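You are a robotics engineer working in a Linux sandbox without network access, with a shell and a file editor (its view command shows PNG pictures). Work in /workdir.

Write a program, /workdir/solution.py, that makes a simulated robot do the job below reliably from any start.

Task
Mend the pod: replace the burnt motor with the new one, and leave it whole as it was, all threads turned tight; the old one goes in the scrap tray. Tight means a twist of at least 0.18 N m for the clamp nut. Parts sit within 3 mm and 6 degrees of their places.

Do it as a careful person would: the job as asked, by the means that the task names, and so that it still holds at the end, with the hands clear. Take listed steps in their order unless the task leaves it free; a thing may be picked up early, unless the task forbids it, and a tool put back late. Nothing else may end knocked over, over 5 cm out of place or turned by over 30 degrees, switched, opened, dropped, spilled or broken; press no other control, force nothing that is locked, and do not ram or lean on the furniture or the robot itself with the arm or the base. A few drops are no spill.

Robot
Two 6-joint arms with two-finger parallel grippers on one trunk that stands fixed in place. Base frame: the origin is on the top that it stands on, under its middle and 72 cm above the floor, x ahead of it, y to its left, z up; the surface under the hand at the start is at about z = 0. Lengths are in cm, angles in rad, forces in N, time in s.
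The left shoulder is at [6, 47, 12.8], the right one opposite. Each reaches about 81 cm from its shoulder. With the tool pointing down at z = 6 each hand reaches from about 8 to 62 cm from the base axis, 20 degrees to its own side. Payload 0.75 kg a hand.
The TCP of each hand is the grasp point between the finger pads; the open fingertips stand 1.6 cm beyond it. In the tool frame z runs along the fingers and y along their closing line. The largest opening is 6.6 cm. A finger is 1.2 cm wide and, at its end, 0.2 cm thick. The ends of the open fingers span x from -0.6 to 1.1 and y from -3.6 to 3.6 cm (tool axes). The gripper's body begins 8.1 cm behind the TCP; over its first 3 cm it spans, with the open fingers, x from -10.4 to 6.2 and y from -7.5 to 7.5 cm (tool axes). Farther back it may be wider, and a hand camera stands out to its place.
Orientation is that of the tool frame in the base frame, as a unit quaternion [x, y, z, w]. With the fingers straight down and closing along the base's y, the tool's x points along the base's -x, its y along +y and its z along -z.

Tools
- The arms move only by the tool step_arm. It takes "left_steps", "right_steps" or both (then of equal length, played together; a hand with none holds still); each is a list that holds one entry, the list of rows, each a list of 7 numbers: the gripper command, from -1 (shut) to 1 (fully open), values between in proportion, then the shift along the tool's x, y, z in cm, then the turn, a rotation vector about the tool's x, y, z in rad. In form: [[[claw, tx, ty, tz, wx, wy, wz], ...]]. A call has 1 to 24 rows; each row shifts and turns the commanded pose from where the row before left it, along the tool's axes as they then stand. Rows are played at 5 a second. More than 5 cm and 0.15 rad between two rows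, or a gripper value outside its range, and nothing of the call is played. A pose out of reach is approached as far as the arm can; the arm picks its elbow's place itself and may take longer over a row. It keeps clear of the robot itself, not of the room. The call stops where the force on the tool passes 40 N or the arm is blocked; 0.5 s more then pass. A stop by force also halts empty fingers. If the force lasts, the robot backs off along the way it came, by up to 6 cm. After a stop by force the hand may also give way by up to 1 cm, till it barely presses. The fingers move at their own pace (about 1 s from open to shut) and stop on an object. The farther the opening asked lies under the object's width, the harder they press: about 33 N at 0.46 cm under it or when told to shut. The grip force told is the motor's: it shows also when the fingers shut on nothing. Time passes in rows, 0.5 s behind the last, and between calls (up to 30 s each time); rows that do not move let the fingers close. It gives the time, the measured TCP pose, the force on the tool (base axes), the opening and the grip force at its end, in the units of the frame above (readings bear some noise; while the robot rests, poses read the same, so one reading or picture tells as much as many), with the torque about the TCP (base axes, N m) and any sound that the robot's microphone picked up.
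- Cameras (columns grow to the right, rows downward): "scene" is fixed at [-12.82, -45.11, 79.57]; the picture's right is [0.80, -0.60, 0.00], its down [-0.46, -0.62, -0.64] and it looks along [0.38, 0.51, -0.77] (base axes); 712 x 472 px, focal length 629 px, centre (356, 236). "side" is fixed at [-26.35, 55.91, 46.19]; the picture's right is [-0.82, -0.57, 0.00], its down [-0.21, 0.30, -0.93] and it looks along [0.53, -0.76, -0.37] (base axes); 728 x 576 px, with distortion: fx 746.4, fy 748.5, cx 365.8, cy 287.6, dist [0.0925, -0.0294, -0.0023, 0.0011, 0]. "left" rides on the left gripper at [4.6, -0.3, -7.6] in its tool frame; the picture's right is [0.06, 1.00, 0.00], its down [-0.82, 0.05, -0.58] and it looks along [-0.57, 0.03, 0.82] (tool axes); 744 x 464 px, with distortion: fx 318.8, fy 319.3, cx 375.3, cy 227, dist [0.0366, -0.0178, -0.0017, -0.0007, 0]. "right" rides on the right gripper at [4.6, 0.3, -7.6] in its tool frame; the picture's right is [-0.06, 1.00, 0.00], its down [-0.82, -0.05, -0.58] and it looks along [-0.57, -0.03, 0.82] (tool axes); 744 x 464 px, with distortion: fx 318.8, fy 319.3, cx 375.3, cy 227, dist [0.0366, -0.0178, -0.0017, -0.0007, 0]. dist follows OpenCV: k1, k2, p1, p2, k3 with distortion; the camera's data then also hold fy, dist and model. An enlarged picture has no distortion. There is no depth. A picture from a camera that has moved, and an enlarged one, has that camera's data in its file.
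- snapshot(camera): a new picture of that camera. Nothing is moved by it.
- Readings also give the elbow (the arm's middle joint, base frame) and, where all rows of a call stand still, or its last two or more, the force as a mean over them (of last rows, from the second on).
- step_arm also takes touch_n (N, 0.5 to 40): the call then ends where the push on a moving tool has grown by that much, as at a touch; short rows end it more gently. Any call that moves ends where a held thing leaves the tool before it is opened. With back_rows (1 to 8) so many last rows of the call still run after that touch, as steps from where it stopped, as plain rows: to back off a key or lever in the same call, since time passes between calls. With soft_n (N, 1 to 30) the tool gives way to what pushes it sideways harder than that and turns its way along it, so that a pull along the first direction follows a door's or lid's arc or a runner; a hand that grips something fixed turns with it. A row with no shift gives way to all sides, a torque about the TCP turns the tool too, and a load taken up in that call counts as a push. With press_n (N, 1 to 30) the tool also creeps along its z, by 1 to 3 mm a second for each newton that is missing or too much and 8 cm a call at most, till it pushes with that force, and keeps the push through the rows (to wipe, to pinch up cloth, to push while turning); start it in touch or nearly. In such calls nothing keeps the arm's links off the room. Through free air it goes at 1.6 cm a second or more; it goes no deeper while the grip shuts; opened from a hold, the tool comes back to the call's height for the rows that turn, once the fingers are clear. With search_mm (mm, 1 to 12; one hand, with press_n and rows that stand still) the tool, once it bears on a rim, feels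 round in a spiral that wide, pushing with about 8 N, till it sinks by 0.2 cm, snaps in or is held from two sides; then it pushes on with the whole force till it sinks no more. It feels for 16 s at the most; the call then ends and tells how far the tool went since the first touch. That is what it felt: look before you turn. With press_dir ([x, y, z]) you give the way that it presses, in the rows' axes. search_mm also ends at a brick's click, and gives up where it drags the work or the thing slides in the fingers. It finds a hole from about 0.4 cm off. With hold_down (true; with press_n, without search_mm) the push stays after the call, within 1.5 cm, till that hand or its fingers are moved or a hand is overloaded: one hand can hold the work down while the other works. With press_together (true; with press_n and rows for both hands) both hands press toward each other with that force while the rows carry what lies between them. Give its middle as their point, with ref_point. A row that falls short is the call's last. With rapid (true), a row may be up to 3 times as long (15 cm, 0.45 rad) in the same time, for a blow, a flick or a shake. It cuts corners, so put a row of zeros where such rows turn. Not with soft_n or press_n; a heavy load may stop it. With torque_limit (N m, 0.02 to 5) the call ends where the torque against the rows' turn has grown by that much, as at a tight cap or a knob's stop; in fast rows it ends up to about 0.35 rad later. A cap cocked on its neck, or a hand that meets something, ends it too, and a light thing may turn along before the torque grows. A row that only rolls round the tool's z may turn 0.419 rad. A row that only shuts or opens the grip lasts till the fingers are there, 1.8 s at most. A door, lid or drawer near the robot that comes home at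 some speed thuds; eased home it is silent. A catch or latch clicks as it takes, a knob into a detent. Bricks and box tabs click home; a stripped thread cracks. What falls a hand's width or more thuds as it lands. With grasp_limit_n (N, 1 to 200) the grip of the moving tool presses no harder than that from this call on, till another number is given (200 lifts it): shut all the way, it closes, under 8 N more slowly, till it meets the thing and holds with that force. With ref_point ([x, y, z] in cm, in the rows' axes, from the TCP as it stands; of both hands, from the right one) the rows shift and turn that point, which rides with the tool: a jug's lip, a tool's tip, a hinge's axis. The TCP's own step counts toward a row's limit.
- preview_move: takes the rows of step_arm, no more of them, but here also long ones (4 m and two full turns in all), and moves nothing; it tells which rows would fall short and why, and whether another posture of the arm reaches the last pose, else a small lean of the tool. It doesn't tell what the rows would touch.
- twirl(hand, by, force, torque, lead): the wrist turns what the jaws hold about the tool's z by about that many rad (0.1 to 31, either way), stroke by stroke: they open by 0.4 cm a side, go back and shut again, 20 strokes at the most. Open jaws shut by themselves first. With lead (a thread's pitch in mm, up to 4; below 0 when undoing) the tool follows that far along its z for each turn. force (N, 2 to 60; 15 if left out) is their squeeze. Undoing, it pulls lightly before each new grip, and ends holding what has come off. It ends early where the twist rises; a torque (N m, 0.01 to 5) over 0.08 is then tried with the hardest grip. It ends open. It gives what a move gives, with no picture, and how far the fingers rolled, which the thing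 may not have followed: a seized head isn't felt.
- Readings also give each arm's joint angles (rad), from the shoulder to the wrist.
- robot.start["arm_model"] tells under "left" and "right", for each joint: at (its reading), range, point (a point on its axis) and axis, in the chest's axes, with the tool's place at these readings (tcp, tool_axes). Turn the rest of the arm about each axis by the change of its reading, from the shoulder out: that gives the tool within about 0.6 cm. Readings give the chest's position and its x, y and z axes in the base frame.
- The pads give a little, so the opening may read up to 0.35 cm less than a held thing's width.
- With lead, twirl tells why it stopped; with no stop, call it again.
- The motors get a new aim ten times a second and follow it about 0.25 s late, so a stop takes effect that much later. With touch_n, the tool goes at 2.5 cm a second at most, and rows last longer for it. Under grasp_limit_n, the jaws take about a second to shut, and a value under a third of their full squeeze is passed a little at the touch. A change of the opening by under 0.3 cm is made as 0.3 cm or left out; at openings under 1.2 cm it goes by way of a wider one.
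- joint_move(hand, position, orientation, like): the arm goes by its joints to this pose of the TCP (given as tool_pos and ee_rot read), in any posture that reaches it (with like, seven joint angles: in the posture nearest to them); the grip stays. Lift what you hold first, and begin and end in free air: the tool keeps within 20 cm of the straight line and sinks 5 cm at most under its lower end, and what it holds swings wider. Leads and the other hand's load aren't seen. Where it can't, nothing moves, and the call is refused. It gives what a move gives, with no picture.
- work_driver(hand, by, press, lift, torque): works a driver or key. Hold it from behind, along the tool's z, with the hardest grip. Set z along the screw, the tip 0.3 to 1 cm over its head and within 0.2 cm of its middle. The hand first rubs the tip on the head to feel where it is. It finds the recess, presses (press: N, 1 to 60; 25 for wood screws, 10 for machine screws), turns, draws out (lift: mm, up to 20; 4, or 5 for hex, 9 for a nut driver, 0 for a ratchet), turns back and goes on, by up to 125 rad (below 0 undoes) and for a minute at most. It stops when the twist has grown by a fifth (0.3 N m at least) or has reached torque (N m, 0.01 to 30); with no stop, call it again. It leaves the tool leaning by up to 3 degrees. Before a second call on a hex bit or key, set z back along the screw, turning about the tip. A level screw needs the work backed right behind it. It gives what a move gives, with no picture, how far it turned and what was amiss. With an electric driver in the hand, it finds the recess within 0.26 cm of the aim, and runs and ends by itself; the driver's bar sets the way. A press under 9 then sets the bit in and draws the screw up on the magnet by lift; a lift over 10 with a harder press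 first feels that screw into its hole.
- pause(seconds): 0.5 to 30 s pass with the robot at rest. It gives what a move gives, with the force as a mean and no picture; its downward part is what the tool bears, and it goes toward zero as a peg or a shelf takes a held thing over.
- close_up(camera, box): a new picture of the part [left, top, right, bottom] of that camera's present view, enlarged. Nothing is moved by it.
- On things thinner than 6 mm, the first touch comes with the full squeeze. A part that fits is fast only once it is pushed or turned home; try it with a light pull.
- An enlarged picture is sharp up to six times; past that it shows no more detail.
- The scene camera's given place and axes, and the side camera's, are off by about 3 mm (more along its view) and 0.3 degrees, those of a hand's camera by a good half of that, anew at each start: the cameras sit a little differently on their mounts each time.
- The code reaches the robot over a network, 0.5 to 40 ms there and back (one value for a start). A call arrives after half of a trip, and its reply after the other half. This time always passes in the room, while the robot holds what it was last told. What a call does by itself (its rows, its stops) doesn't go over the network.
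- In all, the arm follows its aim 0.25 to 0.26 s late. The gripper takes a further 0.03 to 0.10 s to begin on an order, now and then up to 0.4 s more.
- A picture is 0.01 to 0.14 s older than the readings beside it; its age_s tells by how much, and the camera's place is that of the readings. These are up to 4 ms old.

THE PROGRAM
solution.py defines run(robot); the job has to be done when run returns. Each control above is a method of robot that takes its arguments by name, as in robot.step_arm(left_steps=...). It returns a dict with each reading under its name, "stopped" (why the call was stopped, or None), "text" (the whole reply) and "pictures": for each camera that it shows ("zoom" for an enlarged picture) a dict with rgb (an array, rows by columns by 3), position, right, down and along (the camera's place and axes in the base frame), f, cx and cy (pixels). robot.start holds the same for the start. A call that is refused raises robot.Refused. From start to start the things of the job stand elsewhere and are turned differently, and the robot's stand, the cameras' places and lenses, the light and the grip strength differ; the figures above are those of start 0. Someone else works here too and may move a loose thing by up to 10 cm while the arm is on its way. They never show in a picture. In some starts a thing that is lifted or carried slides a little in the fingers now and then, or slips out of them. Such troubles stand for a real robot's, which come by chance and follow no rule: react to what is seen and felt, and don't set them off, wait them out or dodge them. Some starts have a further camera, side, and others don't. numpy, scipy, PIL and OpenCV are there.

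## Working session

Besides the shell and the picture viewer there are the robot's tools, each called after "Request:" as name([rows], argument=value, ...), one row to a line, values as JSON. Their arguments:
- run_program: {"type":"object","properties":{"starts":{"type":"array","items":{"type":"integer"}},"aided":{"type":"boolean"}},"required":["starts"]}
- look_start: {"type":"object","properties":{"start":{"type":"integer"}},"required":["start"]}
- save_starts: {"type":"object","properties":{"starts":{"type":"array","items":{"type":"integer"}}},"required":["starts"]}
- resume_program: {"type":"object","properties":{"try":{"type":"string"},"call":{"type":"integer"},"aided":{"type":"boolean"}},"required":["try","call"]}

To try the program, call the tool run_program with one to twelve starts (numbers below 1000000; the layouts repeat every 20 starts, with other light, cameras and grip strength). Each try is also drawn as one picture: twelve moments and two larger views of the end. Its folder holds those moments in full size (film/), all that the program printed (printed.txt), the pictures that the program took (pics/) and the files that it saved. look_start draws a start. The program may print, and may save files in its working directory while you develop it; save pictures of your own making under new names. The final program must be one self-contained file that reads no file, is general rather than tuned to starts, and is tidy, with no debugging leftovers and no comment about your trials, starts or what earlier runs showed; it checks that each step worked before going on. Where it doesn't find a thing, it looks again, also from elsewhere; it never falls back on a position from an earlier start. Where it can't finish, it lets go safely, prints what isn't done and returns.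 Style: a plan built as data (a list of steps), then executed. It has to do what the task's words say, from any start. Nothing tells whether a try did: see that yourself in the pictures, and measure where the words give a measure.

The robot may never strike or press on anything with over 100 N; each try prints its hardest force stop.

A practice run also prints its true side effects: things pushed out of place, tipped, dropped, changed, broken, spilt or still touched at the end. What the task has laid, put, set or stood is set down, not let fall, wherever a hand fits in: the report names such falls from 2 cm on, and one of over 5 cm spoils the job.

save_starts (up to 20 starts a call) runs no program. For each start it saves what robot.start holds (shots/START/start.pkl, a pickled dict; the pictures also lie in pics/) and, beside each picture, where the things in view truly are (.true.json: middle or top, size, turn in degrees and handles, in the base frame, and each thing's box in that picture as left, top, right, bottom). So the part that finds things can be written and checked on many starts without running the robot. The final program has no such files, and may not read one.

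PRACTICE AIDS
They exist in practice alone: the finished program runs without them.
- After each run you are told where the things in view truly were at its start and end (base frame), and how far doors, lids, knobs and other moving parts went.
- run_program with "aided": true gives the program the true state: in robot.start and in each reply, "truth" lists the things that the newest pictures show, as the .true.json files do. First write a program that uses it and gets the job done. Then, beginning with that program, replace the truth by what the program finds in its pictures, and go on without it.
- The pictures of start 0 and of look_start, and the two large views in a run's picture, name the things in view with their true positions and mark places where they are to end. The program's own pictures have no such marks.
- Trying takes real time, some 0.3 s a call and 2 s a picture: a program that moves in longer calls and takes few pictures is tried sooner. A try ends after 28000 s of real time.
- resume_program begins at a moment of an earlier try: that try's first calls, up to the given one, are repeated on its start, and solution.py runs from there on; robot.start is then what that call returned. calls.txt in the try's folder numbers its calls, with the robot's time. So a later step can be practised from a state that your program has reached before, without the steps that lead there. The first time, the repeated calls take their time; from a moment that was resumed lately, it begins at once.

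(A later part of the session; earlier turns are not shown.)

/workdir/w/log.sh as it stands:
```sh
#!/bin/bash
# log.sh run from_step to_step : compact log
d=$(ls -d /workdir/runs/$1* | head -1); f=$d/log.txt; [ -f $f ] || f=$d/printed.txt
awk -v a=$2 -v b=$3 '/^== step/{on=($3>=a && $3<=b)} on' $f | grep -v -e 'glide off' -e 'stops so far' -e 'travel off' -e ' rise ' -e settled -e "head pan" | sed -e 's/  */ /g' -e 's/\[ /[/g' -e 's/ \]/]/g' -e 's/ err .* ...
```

Request:
run_program(starts=[170,171,174,176,177,181,185,186,190,191,197,198], aided=true)

```text
start 170: the program ran to its end; ended at 746 s after 596 calls; force stops 0; side effects: none; picture: runs/029_start170/film.png
truly, at the start (base frame, cm): new motor middle [19.9, -19.5, 3.1], turned 0.0 degrees; motor clamp middle [23.7, -1.0, 6.3], turned -90.0 degrees; clamp nut middle [26.5, -1.0, 6.9], turned -90.0 degrees; burnt motor middle [23.7, -1.6, 4.5], turned -90.0 degrees; scrap tray top [23.2, 18.5, 2.4], turned -90.0 degrees; drive pod base middle [25.7, -0.9, 5.4], turned -90.0 degrees; scrap tray middle [23.2, 18.5, 3.2], turned -90.0 degrees; teal work board middle [27.7, -1.0, 1.5], turned -90.0 degrees; pod leaflet middle [54.4, -1.0, 13.3], turned -90.0 degrees
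truly, at the end (base frame, cm): new motor middle [23.7, -1.6, 4.5], turned -90.0 degrees; motor clamp middle [23.7, -1.1, 6.3], turned -90.0 degrees; clamp nut middle [26.5, -1.0, 6.9], turned -154.0 degrees; burnt motor middle [23.1, 18.5, 3.5], turned -90.0 degrees; scrap tray top [23.2, 18.5, 2.4], turned -90.0 degrees; scrap tray middle [23.2, 18.5, 3.2], turned -90.0 degrees; drive pod base middle [25.7, -0.9, 5.4], turned -90.0 degrees; teal work board middle [27.7, -1.0, 1.5], turned -90.0 degrees; pod leaflet middle [54.4, -1.0, 13.3], turned -90.0 degrees
Done.

start 171: the program ran to its end; ended at 738 s after 587 calls; force stops 0; side effects: none; picture: runs/029_start171/film.png
truly, at the start (base frame, cm): new motor middle [24.9, -19.5, 3.1], turned 0.0 degrees; motor clamp middle [28.7, -1.0, 6.3], turned -90.0 degrees; clamp nut middle [31.5, -1.0, 6.9], turned -90.0 degrees; burnt motor middle [28.7, -1.6, 4.5], turned -90.0 degrees; scrap tray top [28.2, 18.5, 2.4], turned -90.0 degrees; scrap tray middle [28.2, 18.5, 3.2], turned -90.0 degrees; drive pod base middle [30.7, -0.9, 5.4], turned -90.0 degrees; teal work board middle [32.7, -1.0, 1.5], turned -90.0 degrees; pod leaflet middle [59.4, -1.0, 13.3], turned -90.0 degrees
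truly, at the end (base frame, cm): new motor middle [28.7, -1.6, 4.5], turned -91.0 degrees; motor clamp middle [28.8, -1.1, 6.3], turned -91.0 degrees; clamp nut middle [31.5, -1.0, 6.9], turned -144.0 degrees; burnt motor middle [28.3, 18.4, 3.5], turned -90.0 degrees; scrap tray top [28.2, 18.5, 2.4], turned -90.0 degrees; scrap tray middle [28.2, 18.5, 3.2], turned -90.0 degrees; drive pod base middle [30.7, -0.9, 5.4], turned -90.0 degrees; teal work board middle [32.7, -1.0, 1.5], turned -90.0 degrees
Done.

start 174: the program ran to its end; ended at 836 s after 638 calls; force stops 0; side effects: none; picture: runs/029_start174/film.png
truly, at the start (base frame, cm): new motor middle [19.9, -14.5, 3.1], turned 0.0 degrees; motor clamp middle [23.7, 4.0, 6.3], turned -90.0 degrees; clamp nut middle [26.5, 4.0, 6.9], turned -90.0 degrees; burnt motor middle [23.7, 3.4, 4.5], turned -90.0 degrees; scrap tray top [23.2, 23.5, 2.4], turned -90.0 degrees; scrap tray middle [23.2, 23.5, 3.2], turned -90.0 degrees; drive pod base middle [25.7, 4.1, 5.4], turned -90.0 degrees; teal work board middle [27.7, 4.0, 1.5], turned -90.0 degrees; pod leaflet middle [54.4, 4.0, 13.3], turned -90.0 degrees
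truly, at the end (base frame, cm): new motor middle [23.7, 3.4, 4.5], turned -91.0 degrees; motor clamp middle [23.7, 3.9, 6.3], turned -91.0 degrees; clamp nut middle [26.5, 3.9, 6.9], turned -134.0 degrees; burnt motor middle [23.1, 23.6, 3.5], turned -91.0 degrees; scrap tray top [23.2, 23.5, 2.4], turned -90.0 degrees; scrap tray middle [23.2, 23.5, 3.2], turned -90.0 degrees; drive pod base middle [25.7, 4.1, 5.4], turned -91.0 degrees; teal work board middle [27.7, 4.0, 1.5], turned -90.0 degrees; pod leaflet middle [54.4, 4.0, 13.3], turned -90.0 degrees
Trouble: put the clamp nut aside: the nut left the fingers
Trouble: lay the burnt motor in the scrap tray: the burnt motor left the fingers
Trouble: fit the clamp: the clamp isn't seen where it should be
Done.

start 176: the program ran to its end; ended at 1159 s after 1061 calls; force stops 0; side effects: none; picture: runs/029_start176/film.png
truly, at the start (base frame, cm): new motor middle [24.9, -24.5, 3.1], turned 0.0 degrees; motor clamp middle [28.7, -6.0, 6.3], turned -90.0 degrees; clamp nut middle [31.5, -6.0, 6.9], turned -90.0 degrees; burnt motor middle [28.7, -6.6, 4.5], turned -90.0 degrees; scrap tray top [28.2, 13.5, 2.4], turned -90.0 degrees; scrap tray middle [28.2, 13.5, 3.2], turned -90.0 degrees; drive pod base middle [30.7, -5.9, 5.4], turned -90.0 degrees; teal work board middle [32.7, -6.0, 1.5], turned -90.0 degrees; pod leaflet middle [59.4, -6.0, 13.3], turned -90.0 degrees
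truly, at the end (base frame, cm): new motor middle [28.7, -6.5, 4.5], turned -90.0 degrees; motor clamp middle [28.7, -6.0, 6.3], turned -90.0 degrees; clamp nut middle [31.5, -5.9, 6.9], turned -154.0 degrees; burnt motor middle [28.3, 13.6, 3.5], turned -89.0 degrees; scrap tray top [28.2, 13.5, 2.4], turned -90.0 degrees; scrap tray middle [28.2, 13.5, 3.2], turned -90.0 degrees; drive pod base middle [30.7, -5.8, 5.4], turned -90.0 degrees; teal work board middle [32.7, -6.0, 1.5], turned -90.0 degrees; pod leaflet middle [59.4, -6.0, 13.3], turned -90.0 degrees
Trouble: tighten the clamp nut: the nut isn't tight
Trouble: tighten the clamp nut: the nut isn't tight
Trouble: tighten the clamp nut: the nut isn't tight
Trouble: tighten the clamp nut: the nut isn't tight
Trouble: tighten the clamp nut: the fingers didn't get hold of the nut
Trouble: tighten the clamp nut: the fingers didn't get hold of the nut
Trouble: tighten the clamp nut: the nut isn't tight
Trouble: tighten the clamp nut: the fingers didn't get hold of the nut
Not done: tighten the clamp nut

start 177: the program ran to its end; ended at 934 s after 749 calls; force stops 0; side effects: none; picture: runs/029_start177/film.png
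truly, at the start (base frame, cm): new motor middle [29.9, -19.5, 3.1], turned 0.0 degrees; motor clamp middle [33.7, -1.0, 6.3], turned -90.0 degrees; clamp nut middle [36.5, -1.0, 6.9], turned -90.0 degrees; burnt motor middle [33.7, -1.6, 4.5], turned -90.0 degrees; scrap tray top [33.2, 18.5, 2.4], turned -90.0 degrees; scrap tray middle [33.2, 18.5, 3.2], turned -90.0 degrees; drive pod base middle [35.7, -0.9, 5.4], turned -90.0 degrees; teal work board middle [37.7, -1.0, 1.5], turned -90.0 degrees; pod leaflet middle [64.4, -1.0, 13.3], turned -90.0 degrees
truly, at the end (base frame, cm): new motor middle [33.7, -1.6, 4.5], turned -91.0 degrees; motor clamp middle [33.7, -1.0, 6.3], turned -91.0 degrees; clamp nut middle [36.5, -1.0, 6.9], turned -157.0 degrees; burnt motor middle [33.3, 18.4, 3.5], turned -89.0 degrees; scrap tray top [33.2, 18.5, 2.4], turned -90.0 degrees; scrap tray middle [33.2, 18.5, 3.2], turned -90.0 degrees; drive pod base middle [35.7, -0.8, 5.4], turned -90.0 degrees; teal work board middle [37.7, -1.0, 1.5], turned -90.0 degrees
Trouble: lay the burnt motor in the scrap tray: the tray isn't seen where it should be
Done.

start 181: the program ran to its end; ended at 771 s after 616 calls; force stops 0; side effects: none; picture: runs/029_start181/film.png
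truly, at the start (base frame, cm): new motor middle [29.9, -24.5, 3.1], turned 0.0 degrees; motor clamp middle [33.7, -6.0, 6.3], turned -90.0 degrees; clamp nut middle [36.5, -6.0, 6.9], turned -90.0 degrees; burnt motor middle [33.7, -6.6, 4.5], turned -90.0 degrees; scrap tray top [33.2, 13.5, 2.4], turned -90.0 degrees; scrap tray middle [33.2, 13.5, 3.2], turned -90.0 degrees; drive pod base middle [35.7, -5.9, 5.4], turned -90.0 degrees; teal work board middle [37.7, -6.0, 1.5], turned -90.0 degrees; pod leaflet middle [64.7, -6.3, 13.3], turned -90.0 degrees
truly, at the end (base frame, cm): new motor middle [33.7, -6.7, 4.5], turned -90.0 degrees; motor clamp middle [33.7, -6.1, 6.3], turned -91.0 degrees; clamp nut middle [36.5, -6.0, 6.9], turned -160.0 degrees; burnt motor middle [33.3, 13.4, 3.5], turned -90.0 degrees; scrap tray top [33.2, 13.5, 2.4], turned -90.0 degrees; scrap tray middle [33.2, 13.5, 3.2], turned -90.0 degrees; drive pod base middle [35.7, -5.9, 5.4], turned -90.0 degrees; teal work board middle [37.7, -6.0, 1.5], turned -90.0 degrees
Done.

start 185: the program ran to its end; ended at 683 s after 535 calls; force stops 0; side effects: none; picture: runs/029_start185/film.png
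truly, at the start (base frame, cm): new motor middle [24.9, -14.5, 3.1], turned 0.0 degrees; motor clamp middle [28.7, 4.0, 6.3], turned -90.0 degrees; clamp nut middle [31.5, 4.0, 6.9], turned -90.0 degrees; burnt motor middle [28.7, 3.4, 4.5], turned -90.0 degrees; scrap tray top [28.2, 23.5, 2.4], turned -90.0 degrees; scrap tray middle [28.2, 23.5, 3.2], turned -90.0 degrees; drive pod base middle [30.7, 4.2, 5.4], turned -90.0 degrees; teal work board middle [32.7, 4.0, 1.5], turned -90.0 degrees; pod leaflet middle [59.4, 4.0, 13.3], turned -90.0 degrees
truly, at the end (base frame, cm): new motor middle [28.8, 3.5, 4.5], turned -90.0 degrees; motor clamp middle [28.8, 4.0, 6.3], turned -90.0 degrees; clamp nut middle [31.6, 4.0, 6.9], turned -119.0 degrees; burnt motor middle [28.3, 23.4, 3.5], turned -90.0 degrees; scrap tray top [28.2, 23.5, 2.4], turned -90.0 degrees; scrap tray middle [28.2, 23.5, 3.2], turned -90.0 degrees; drive pod base middle [30.8, 4.2, 5.4], turned -90.0 degrees; teal work board middle [32.7, 4.0, 1.5], turned -90.0 degrees; pod leaflet middle [59.4, 4.0, 13.3], turned -90.0 degrees
Done.

start 186: the program ran to its end; ended at 835 s after 636 calls; force stops 0; side effects: none; picture: runs/029_start186/film.png
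truly, at the start (base frame, cm): new motor middle [24.9, -9.5, 3.1], turned 0.0 degrees; motor clamp middle [28.7, 9.0, 6.3], turned -90.0 degrees; clamp nut middle [31.5, 9.0, 6.9], turned -90.0 degrees; burnt motor middle [28.7, 8.4, 4.5], turned -90.0 degrees; scrap tray top [28.2, 28.5, 2.4], turned -90.0 degrees; drive pod base middle [30.7, 9.2, 5.4], turned -90.0 degrees; teal work board middle [32.7, 9.0, 1.5], turned -90.0 degrees; scrap tray middle [28.2, 28.5, 3.2], turned -90.0 degrees; pod leaflet middle [59.4, 9.0, 13.3], turned -90.0 degrees
truly, at the end (base frame, cm): new motor middle [28.7, 8.4, 4.5], turned -91.0 degrees; motor clamp middle [28.7, 9.0, 6.3], turned -91.0 degrees; clamp nut middle [31.5, 9.0, 6.9], turned -123.0 degrees; burnt motor middle [28.3, 28.2, 3.5], turned -88.0 degrees; scrap tray top [28.2, 28.5, 2.4], turned -90.0 degrees; scrap tray middle [28.2, 28.5, 3.2], turned -90.0 degrees; drive pod base middle [30.7, 9.1, 5.4], turned -91.0 degrees; teal work board middle [32.7, 9.0, 1.5], turned -90.0 degrees; pod leaflet middle [59.4, 9.0, 13.3], turned -90.0 degrees
Trouble: fit the clamp: the clamp isn't seen where it should be
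Done.

start 190: the program ran to its end; ended at 716 s after 554 calls; force stops 0; side effects: none; picture: runs/029_start190/film.png
truly, at the start (base frame, cm): new motor middle [19.9, -19.5, 3.1], turned 0.0 degrees; motor clamp middle [23.7, -1.0, 6.3], turned -90.0 degrees; clamp nut middle [26.5, -1.0, 6.9], turned -90.0 degrees; burnt motor middle [23.7, -1.6, 4.5], turned -90.0 degrees; scrap tray top [23.2, 18.5, 2.4], turned -90.0 degrees; scrap tray middle [23.2, 18.5, 3.2], turned -90.0 degrees; drive pod base middle [25.7, -0.9, 5.4], turned -90.0 degrees; teal work board middle [27.7, -1.0, 1.5], turned -90.0 degrees; pod leaflet middle [54.4, -1.0, 13.3], turned -90.0 degrees
truly, at the end (base frame, cm): new motor middle [23.7, -1.6, 4.5], turned -90.0 degrees; motor clamp middle [23.7, -1.0, 6.3], turned -91.0 degrees; clamp nut middle [26.5, -1.0, 6.9], turned -179.0 degrees; burnt motor middle [23.2, 18.5, 3.5], turned -90.0 degrees; scrap tray top [23.2, 18.5, 2.4], turned -90.0 degrees; scrap tray middle [23.2, 18.5, 3.2], turned -90.0 degrees; drive pod base middle [25.7, -0.9, 5.4], turned -91.0 degrees; teal work board middle [27.7, -1.0, 1.5], turned -90.0 degrees; pod leaflet middle [54.4, -1.0, 13.3], turned -90.0 degrees
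Done.

start 191: the program ran to its end; ended at 740 s after 587 calls; force stops 0; side effects: none; picture: runs/029_start191/film.png
truly, at the start (base frame, cm): new motor middle [24.9, -19.5, 3.1], turned 0.0 degrees; motor clamp middle [28.7, -1.0, 6.3], turned -90.0 degrees; clamp nut middle [31.5, -1.0, 6.9], turned -90.0 degrees; burnt motor middle [28.7, -1.6, 4.5], turned -90.0 degrees; scrap tray top [28.2, 18.5, 2.4], turned -90.0 degrees; scrap tray middle [28.2, 18.5, 3.2], turned -90.0 degrees; drive pod base middle [30.7, -0.9, 5.4], turned -90.0 degrees; teal work board middle [32.7, -1.0, 1.5], turned -90.0 degrees; pod leaflet middle [59.4, -1.0, 13.3], turned -90.0 degrees
truly, at the end (base frame, cm): new motor middle [28.7, -1.6, 4.5], turned -90.0 degrees; motor clamp middle [28.7, -1.1, 6.3], turned -91.0 degrees; clamp nut middle [31.5, -1.0, 6.9], turned -136.0 degrees; burnt motor middle [28.2, 18.5, 3.5], turned -90.0 degrees; scrap tray top [28.2, 18.5, 2.4], turned -90.0 degrees; scrap tray middle [28.2, 18.5, 3.2], turned -90.0 degrees; drive pod base middle [30.7, -0.9, 5.4], turned -90.0 degrees; teal work board middle [32.7, -1.0, 1.5], turned -90.0 degrees
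Done.

start 197: the program ran to its end; ended at 848 s after 665 calls; force stops 0; side effects: none; picture: runs/029_start197/film.png
truly, at the start (base frame, cm): new motor middle [29.9, -19.5, 3.1], turned 0.0 degrees; motor clamp middle [33.7, -1.0, 6.3], turned -90.0 degrees; clamp nut middle [36.5, -1.0, 6.9], turned -90.0 degrees; burnt motor middle [33.7, -1.6, 4.5], turned -90.0 degrees; scrap tray top [33.2, 18.5, 2.4], turned -90.0 degrees; drive pod base middle [35.7, -0.8, 5.4], turned -90.0 degrees; scrap tray middle [33.2, 18.5, 3.2], turned -90.0 degrees; teal work board middle [37.7, -1.0, 1.5], turned -90.0 degrees; pod leaflet middle [64.4, -1.0, 13.3], turned -90.0 degrees
truly, at the end (base frame, cm): new motor middle [33.7, -1.6, 4.5], turned -90.0 degrees; motor clamp middle [33.8, -1.0, 6.3], turned -91.0 degrees; clamp nut middle [36.5, -1.0, 6.9], turned -147.0 degrees; burnt motor middle [33.3, 18.5, 3.5], turned -137.0 degrees; scrap tray top [33.2, 18.5, 2.4], turned -90.0 degrees; scrap tray middle [33.2, 18.5, 3.2], turned -90.0 degrees; drive pod base middle [35.7, -0.9, 5.4], turned -90.0 degrees; teal work board middle [37.7, -1.0, 1.5], turned -90.0 degrees
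Trouble: lay the burnt motor in the scrap tray: the burnt motor lies where no hand can get at it
Trouble: lay the burnt motor in the scrap tray: the burnt motor isn't seen where it should be
Done.

start 198: the program ran to its end; ended at 1007 s after 734 calls; force stops 0; side effects: none; picture: runs/029_start198/film.png
truly, at the start (base frame, cm): new motor middle [29.9, -19.5, 3.1], turned 0.0 degrees; motor clamp middle [33.7, -1.0, 6.3], turned -90.0 degrees; clamp nut middle [36.5, -1.0, 6.9], turned -90.0 degrees; burnt motor middle [33.7, -1.6, 4.5], turned -90.0 degrees; scrap tray top [33.2, 18.5, 2.4], turned -90.0 degrees; scrap tray middle [33.2, 18.5, 3.2], turned -90.0 degrees; drive pod base middle [35.7, -0.8, 5.4], turned -90.0 degrees; teal work board middle [37.7, -1.0, 1.5], turned -90.0 degrees; pod leaflet middle [64.4, -1.0, 13.3], turned -90.0 degrees
truly, at the end (base frame, cm): new motor middle [33.7, -1.6, 4.5], turned -91.0 degrees; motor clamp middle [33.6, -1.1, 6.3], turned -90.0 degrees; clamp nut middle [36.5, -1.0, 6.9], turned -170.0 degrees; burnt motor middle [33.3, 18.4, 3.5], turned -89.0 degrees; scrap tray top [33.2, 18.5, 2.4], turned -90.0 degrees; scrap tray middle [33.2, 18.5, 3.2], turned -90.0 degrees; drive pod base middle [35.7, -0.9, 5.4], turned -90.0 degrees; teal work board middle [37.7, -1.0, 1.5], turned -90.0 degrees
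Trouble: fit the new motor: the new motor isn't seen where it should be
Done.
```

```bash
cd /workdir && awk '/^== step 8/{on=1} on' runs/029_start176/log.txt | grep -v -e "stops so far" -e "head pan" -e "glide off" -e "travel off" | sed -e 's/  */ /g' -e 's/ err .*//' -e 's/moved .* in pod/pod/' -e 's/true \[.*\] yaw/yaw/' | cut -c1-130 | head -70
```

```text
== step 8 tighten the clamp nut (call 513, 642 s, real 370 s)
 friction [0.02 0.06 0. ]
 look p520 r 0.79/187 tcp [2.76 0.03 7.15] yaw -160
 sight nut 0.84/58 pod [2.74 0.03 4.27] [-0.02 0.13 -0.01] | yaw 246.0 tilt 0
 tight -2.489 -2.48 [0.5 0.7 5.2] [ 0.09 -0.01 0.06] 2.49 yaw 246.0 tilt 0
 tight -2.393 -2.38 [-1.2 -0.9 0. ] [-0.15 -0.18 0.06] 2.49 yaw 240.0 tilt 0
 tight -2.292 -2.28 [2.6 3.2 6.4] [-0.29 -0.01 -0.04] 2.49 yaw 234.0 tilt 0
 tight -2.189 -2.18 [1.5 4.7 8.2] [-0.28 0.16 0.02] 2.49 yaw 228.0 tilt 0
 tight -2.087 -2.08 [3. 3.4 7.6] [-0.3 0.11 0.02] 2.49 yaw 223.0 tilt 0
 tight -1.993 -1.98 [0.5 0.6 1.5] [-0.13 -0.01 0.06] 2.49 yaw 217.0 tilt 0
 tight -1.888 -1.88 [1.4 1. 5.1] [-0.26 0.11 0.03] 2.49 yaw 211.0 tilt 0
 tight -1.792 -1.78 [-0.1 1.6 5.2] [-0.23 0.11 0.04] 2.49 yaw 206.0 tilt 0
 tight -1.686 -1.68 [-0.4 -1.3 -0.3] [-0.06 -0.02 0.03] 2.49 yaw 200.0 tilt 0
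 tight -1.587 -1.58 [ 0.4 -0.8 5.3] [-0.19 0.19 0.04] 2.49 yaw 194.0 tilt 0
 tight -1.485 -1.48 [-0.3 -0.2 4. ] [-0.19 0.14 0.02] 2.49 yaw 188.0 tilt 0
 tight -1.386 -1.38 [-1.3 0. 4.6] [-0.1 0.14 0.03] 2.49 yaw 182.0 tilt 0
 tight -1.288 -1.28 [-0.1 -0.8 4.1] [-0.1 0.22 0.05] 2.49 yaw 177.0 tilt 0
 tight -1.183 -1.18 [ 0. -1.2 4.7] [-0.1 0.14 0.04] 2.49 yaw 171.0 tilt 0
 tight -1.087 -1.08 [-1.2 -3.8 1.9] [-0.07 0.14 0.05] 2.49 yaw 165.0 tilt 0
 tight -0.984 -0.98 [-2.5 -2.8 1. ] [-0.05 0.08 0.03] 2.49 yaw 160.0 tilt 0
 tight -0.885 -0.88 [-0.8 -1.5 2.1] [-0.12 0.14 0.05] 2.49 yaw 154.0 tilt 0
 tight -0.787 -0.78 [-0.9 -2.6 1.7] [-0.02 0.13 0.06] 2.49 yaw 148.0 tilt 0
 tight -0.686 -0.68 [ 0.1 -1.8 1.8] [-0.1 0.16 0.01] 2.49 yaw 142.0 tilt 0
 tight -0.586 -0.58 [-2.4 -1.7 2.5] [-0.06 0.06 0.05] 2.49 yaw 137.0 tilt 0
 tight -0.483 -0.48 [-1.1 -2.7 2.1] [-0.03 0.06 0.05] 2.49 yaw 131.0 tilt 0
 tight -0.384 -0.38 [-1.4 -3.2 0.3] [0.04 0.01 0.05] 2.49 yaw 125.0 tilt 0
 tight -0.288 -0.28 [-3.4 -3.5 -0.4] [ 0.01 -0.04 0.03] 2.49 yaw 120.0 tilt 0
 tight -0.19 -0.18 [-4. -3. 0.5] [-0.01 -0.08 0.05] 2.49 yaw 114.0 tilt 0
 tight -0.082 -0.08 [-2.7 -2.8 0.6] [-0.04 -0.03 0.02] 2.49 yaw 108.0 tilt 0
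 tight 0.014 0.02 [-2.2 -1.2 4.7] [-0.09 0.12 0.03] 2.49 yaw 102.0 tilt 0
 tight 0.112 0.12 [-4.5 -4.1 0.2] [-0.05 -0.08 0.03] 2.49 yaw 97.0 tilt 0
 tight 0.215 0.22 [-1.1 -0.3 4.7] [-0.19 0.03 0.05] 2.49 yaw 91.0 tilt 0
 tight 0.309 0.32 [-2.7 -0.3 -0.4] [-0.2 -0.08 0. ] 2.49 yaw 86.0 tilt 0
 tight 0.408 0.42 [-3.1 -0.1 -0.9] [-0.23 -0.02 0.08] 2.49 yaw 80.0 tilt 0
 tight 0.431 0.44 [-1.9 0.2 2.7] [-0.26 -0.02 0.06] 2.49 yaw 79.0 tilt 0
 tight 0.534 0.54 [-1.9 -1.8 0.3] [-0.24 -0.08 0.06] 2.49 yaw 73.0 tilt 0
 tight 0.63 0.64 [-1.6 -0.6 0.2] [-0.26 -0.03 0.04] 2.49 yaw 67.0 tilt 0
 tight 0.733 0.74 [-3.5 -0.7 -1. ] [-0.24 0.01 0.08] 2.49 yaw 61.0 tilt 0
 tight 0.75 0.76 [-1.8 0.9 3.3] [-0.31 0.04 0.05] 2.49 yaw 60.0 tilt 0
 tight 0.85 0.86 [-1.4 0.5 0.2] [-0.28 0.04 0.03] 2.49 yaw 55.0 tilt 0
 tight 0.951 0.96 [-1.9 1. 0.3] [-0.29 0.05 0.05] 2.49 yaw 49.0 tilt 0
 tight 1.049 1.06 [-2.4 1.9 0.5] [-0.39 0.03 0.05] 2.49 yaw 43.0 tilt 0
 tight 1.152 1.16 [-0.2 2.7 2.5] [-0.36 0.09 0.04] 2.49 yaw 37.0 tilt 0
 tight 1.251 1.26 [0.8 4.8 1.2] [-0.35 0.11 0.02] 2.49 yaw 32.0 tilt 0
 tight 1.347 1.36 [1. 4.5 1.8] [-0.36 0.13 0.04] 2.49 yaw 26.0 tilt 0
 tight 1.447 1.46 [0.6 3.4 1.8] [-0.35 0.18 0.06] 2.49 yaw 21.0 tilt 0
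 tight 1.55 1.56 [1.3 5.8 1.6] [-0.18 0.18 0.02] 2.45 yaw 16.0 tilt 0
 tight 1.651 1.66 [1.6 5. 5.1] [-0.32 0.17 0.07] 2.45 yaw 10.0 tilt 0
 tight 1.752 1.76 [0.7 3.4 1.2] [-0.03 0.04 0.04] 2.45 yaw 4.0 tilt 0
 tight 1.85 1.86 [1.3 5.3 6.2] [-0.19 0.12 0.03] 2.45 yaw -1.0 tilt 0
 tight 1.953 1.96 [1.4 4.2 0.8] [0.01 0.06 0.07] 2.45 yaw -7.0 tilt 0
 tight 2.051 2.06 [-0.9 1.9 0.3] [0.1 0.01 0.01] 2.45 yaw -13.0 tilt 0
 tight 2.155 2.16 [-1.2 1.5 -1.4] [ 0.18 -0.01 0.05] 2.45 yaw -19.0 tilt 0
 tight 2.251 2.26 [-0.3 1.8 -0.1] [ 0.2 -0.04 0.06] 2.45 yaw -24.0 tilt 0
 tight 2.353 2.36 [ 0. 3. -0.5] [0.07 0.09 0.04] 2.45 yaw -30.0 tilt 0
 tight 2.45 2.46 [1. 5.3 0. ] [-0.03 0.13 0.04] 2.45 yaw -36.0 tilt 0
 tight 2.55 2.56 [3.3 6.3 0.2] [0. 0.11 0.07] 2.45 yaw -41.0 tilt 0
 look p579 r 0.76/255 tcp [2.92 0.01 6.68] yaw -90
 sight nut 0.81/57 pod [ 2.78 -0.05 4.07] [-0.14 0.02 -0. ] | yaw -40.0 tilt 0
Trouble: tighten the clamp nut: the nut isn't tight
 rise 1.64 [ 0.5 -0.5 -3. ]
 rise 0.83 [-1.4 -0.7 -2.7]
 look p593 r 0.79/240 tcp [2.82 0.12 9.47] yaw -89
 friction [0.02 0.03 0.03]
 look p613 r 0.73/185 tcp [2.5 0.02 7.18] yaw -160
 sight nut 0.83/57 pod [2.73 0.04 4.06] [-0.31 0.07 -0.01] | yaw -40.0 tilt 0
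 tight -2.506 -2.502 [ 4.3 6.9 -0.9] [-0.09 0.04 0.02] 2.45 yaw -38.0 tilt 0
 tight -2.412 -2.402 [4.4 8.1 0.7] [-0.05 0.04 0.05] 2.45 yaw -41.0 tilt 0
 tight -2.309 -2.302 [ 4. 4.1 -0.6] [-0.04 0.02 0.08] 2.45 yaw -44.0 tilt 0
 [620 step_arm] ['stopped in row 1 (right hand): the held thing left the tool; the commanded pose is now the measured one']
```

```bash
cd /workdir && w/log.sh 029_start177 4 4 150 | grep -v fallen | head -22; w/log.sh 029_start197 4 4 150 | grep -v fallen | head -24
```

```text
== step 4 lay the burnt motor in the scrap tray (call 203, 267 s, real 161 s)
 take burnt motor right width 2.8 cost 0.63 lean 20 askew 20
 look p213 r 0.97/229 tcp [-0.2 -1.41 7.92] yaw 90 w 3.57
 look p220 r 0.83/189 tcp [0.1 -1.63 6.28] yaw 90 w 3.57
 set down burnt motor [-8.28 2.25 0.] tilt 0 lean 21
 look p240 r 0.84/102 tcp [-8.12 1.31 3.71] yaw 89 w 2.7
 sight burnt motor 0.80/92 pod [-8.07 2.23 1.54] [-0.32 -1.18 -0.31] | true [-8. 2.4 2.7] yaw 0.0 tilt 1
 look p250 r 0.85/53 tcp [-8.27 1.37 2.] yaw 89 w 3.59
 sight burnt motor 0.90/103 pod [-8.18 2.34 -0.03] [-0.38 -0.08 0.3] | true [-8.1 2.5 1.1] yaw 0.0 tilt 0
 take burnt motor left width 2.8 cost 0.25 lean 10 askew 10
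 look p261 l 0.88/407 tcp [-1.2 6.06 10.28] yaw -57 w 6.59
 mount left [0. 0.01 -0.14 -0. -0. 0.] 0.86 106
 look p265 l 0.86/126 tcp [-8.39 2.56 5.94] yaw 88 w 3.59
 sight burnt motor 0.95/100 pod [-8.03 2.51 -0.28] [0.79 -0.05 0.51] | true [-8.1 2.5 1.1] yaw 0.0 tilt 0
 look p267 l 0.82/107 tcp [-8.01 2.53 4.08] yaw 90 w 3.59
 sight burnt motor 0.91/99 pod [-8.07 2.47 -0.32] [0.54 -0.13 0.47] | true [-8.1 2.5 1.1] yaw 0.0 tilt 0
 look p294 l 0.00/0 tcp [-1.87 20.77 3.88] yaw 90 w 2.7
 sight tray 0.28/33 pod [-1.59 19.47 -0.03] [-0.05 -0.02 3.04] | true [-0.5 19.5 1.2] yaw 0.0 tilt 0
Trouble: lay the burnt motor in the scrap tray: the tray isn't seen where it should be
 spot tray scene p295 ['0.57/70']
 spot tray side p296 ['0.64/43', '0.00/0']
 set down burnt motor [9.46 23.47 -0.] tilt 0 lean 10
== step 4 lay the burnt motor in the scrap tray (call 200, 266 s, real 157 s)
 take burnt motor right width 2.8 cost 0.50 lean 10 askew 10
 look p213 r 0.92/227 tcp [0.02 -1.9 7.77] yaw 90 w 3.6
 look p220 r 0.85/217 tcp [-0.04 -1.75 6.08] yaw 90 w 3.6
 set down burnt motor [-6.93 8.73 0.] tilt 0 lean 9
 via [-9.6 -4.18 3.17]
 look p240 r 0.87/122 tcp [-7.36 7.43 2.23] yaw 45 w 2.7
 sight burnt motor 0.86/91 pod [-6.33 8.29 -0.01] [1.94 -3.8 -45.02] | true [-6.9 8.5 2.] yaw -45.0 tilt 1
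 look p254 r 0.98/109 tcp [-7.76 7.88 1.27] yaw 44 w 3.6
 sight burnt motor 0.87/84 pod [-6.93 8.69 -0.85] [0.28 -0.47 -45.49] | true [-7.4 8.9 1.1] yaw -45.0 tilt 0
Trouble: lay the burnt motor in the scrap tray: the burnt motor lies where no hand can get at it
 look p262 l 0.83/403 tcp [-2.03 5.6 10.56] yaw -58 w 6.6
 mount left [0.05 -0.15 -0.13 -0. -0. 0.] 0.93 114
 look p266 l 0.85/323 tcp [-7.26 8.71 10.62] yaw -63 w 6.6
 spot burnt motor left p266 ['0.93/86', '0.00/0', '0.71/17', '0.70/63', '0.39/26', '0.41/17', '0.40/18', '0.19/4']
 LOCATE burnt motor [-7.43 8.87 0.] yaw -46 tilt 0 true [-7.4 8.9 1.1] yaw -45.0 tilt 0
 take burnt motor left width 2.8 cost 0.00 lean 0 askew 0
 look p269 l 0.73/125 tcp [-7.4 8.77 5.82] yaw 44 w 3.6
 sight burnt motor 0.05/4 pod [-7.37 10.73 0.01] [-0.03 0.01 -43.5] | true [-8.7 0.8 1.1] yaw -45.0 tilt 0
Trouble: lay the burnt motor in the scrap tray: the burnt motor isn't seen where it should be
 look p272 l 0.93/233 tcp [-7.47 8.77 11.96] yaw -22 w 6.6
 spot burnt motor left p273 ['0.95/79', '0.24/22', '0.25/19', '0.93/78', '0.33/27', '0.21/7']
 LOCATE burnt motor [-8.88 0.74 0.] yaw -45 tilt 0 true [-8.7 0.8 1.1] yaw -45.0 tilt 0
 take burnt motor left width 2.8 cost 0.00 lean 0 askew 0
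```

```bash
cd /workdir && ls src w runs | head -100 && wc -l src/* && cat mk.sh
```

```text
runs:
002_start0
003_start0
004_start0
005_start0
006_start0
007_start0
008_start0
009_start0
010_start0
011_start0
012_start0
013_start0
014_start0
014_start1
015_start0
016_start0
017_start0
018_start0
019_start0
020_start0
021_start0
021_start2
022_start0
022_start5
023_start1
023_start11
023_start14
023_start17
023_start24
023_start3
023_start5
023_start6
024_start0
025_start100
025_start101
025_start102
025_start103
025_start105
025_start106
025_start107
025_start111
025_start114
025_start116
025_start117
025_start118
026_start102
026_start103
026_start114
026_start120
026_start121
026_start125
026_start126
026_start131
026_start137
026_start138
027_start140
027_start141
027_start142
027_start145
027_start146
027_start151
027_start154
027_start157
028_start160
028_start162
028_start165
028_start166
029_start170
029_start171
029_start174
029_start176
029_start177
029_start181
029_start185
029_start186
029_start190
029_start191
029_start197
029_start198

src:
a_geom.py
b_shapes.py
c_vision.py
d_arm.py
e_bench.py
f_job.py

w:
a_fit.pkl
all.png
an2.py
an3.py
an4.py
an5.py
an6.py
an7.py
arm0.pkl
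arm1.pkl
   80 src/a_geom.py
  148 src/b_shapes.py
  260 src/c_vision.py
  280 src/d_arm.py
  170 src/e_bench.py
  602 src/f_job.py
 1540 total
#!/bin/bash
# mk.sh [run step [extra.py]] : development build;  mk.sh final : the clean one
cd /workdir
if [ "$1" = final ]; then cat src/[a-f]_*.py | grep -v '#dbg' > solution.py; exit; fi
cat src/[a-f]_*.py w/dbg.py > solution.py
if [ -n "$1" ] && [ "$1" != - ]; then echo "RESUME = ('$1', $2)" >> solution.py; grep -h "== step $2 " runs/$1/printed.txt runs/$1/log.txt; fi
if [ -n "$3" ]; then cat "$3" >> solution.py; fi
python3 -m py_compile solution.py
```

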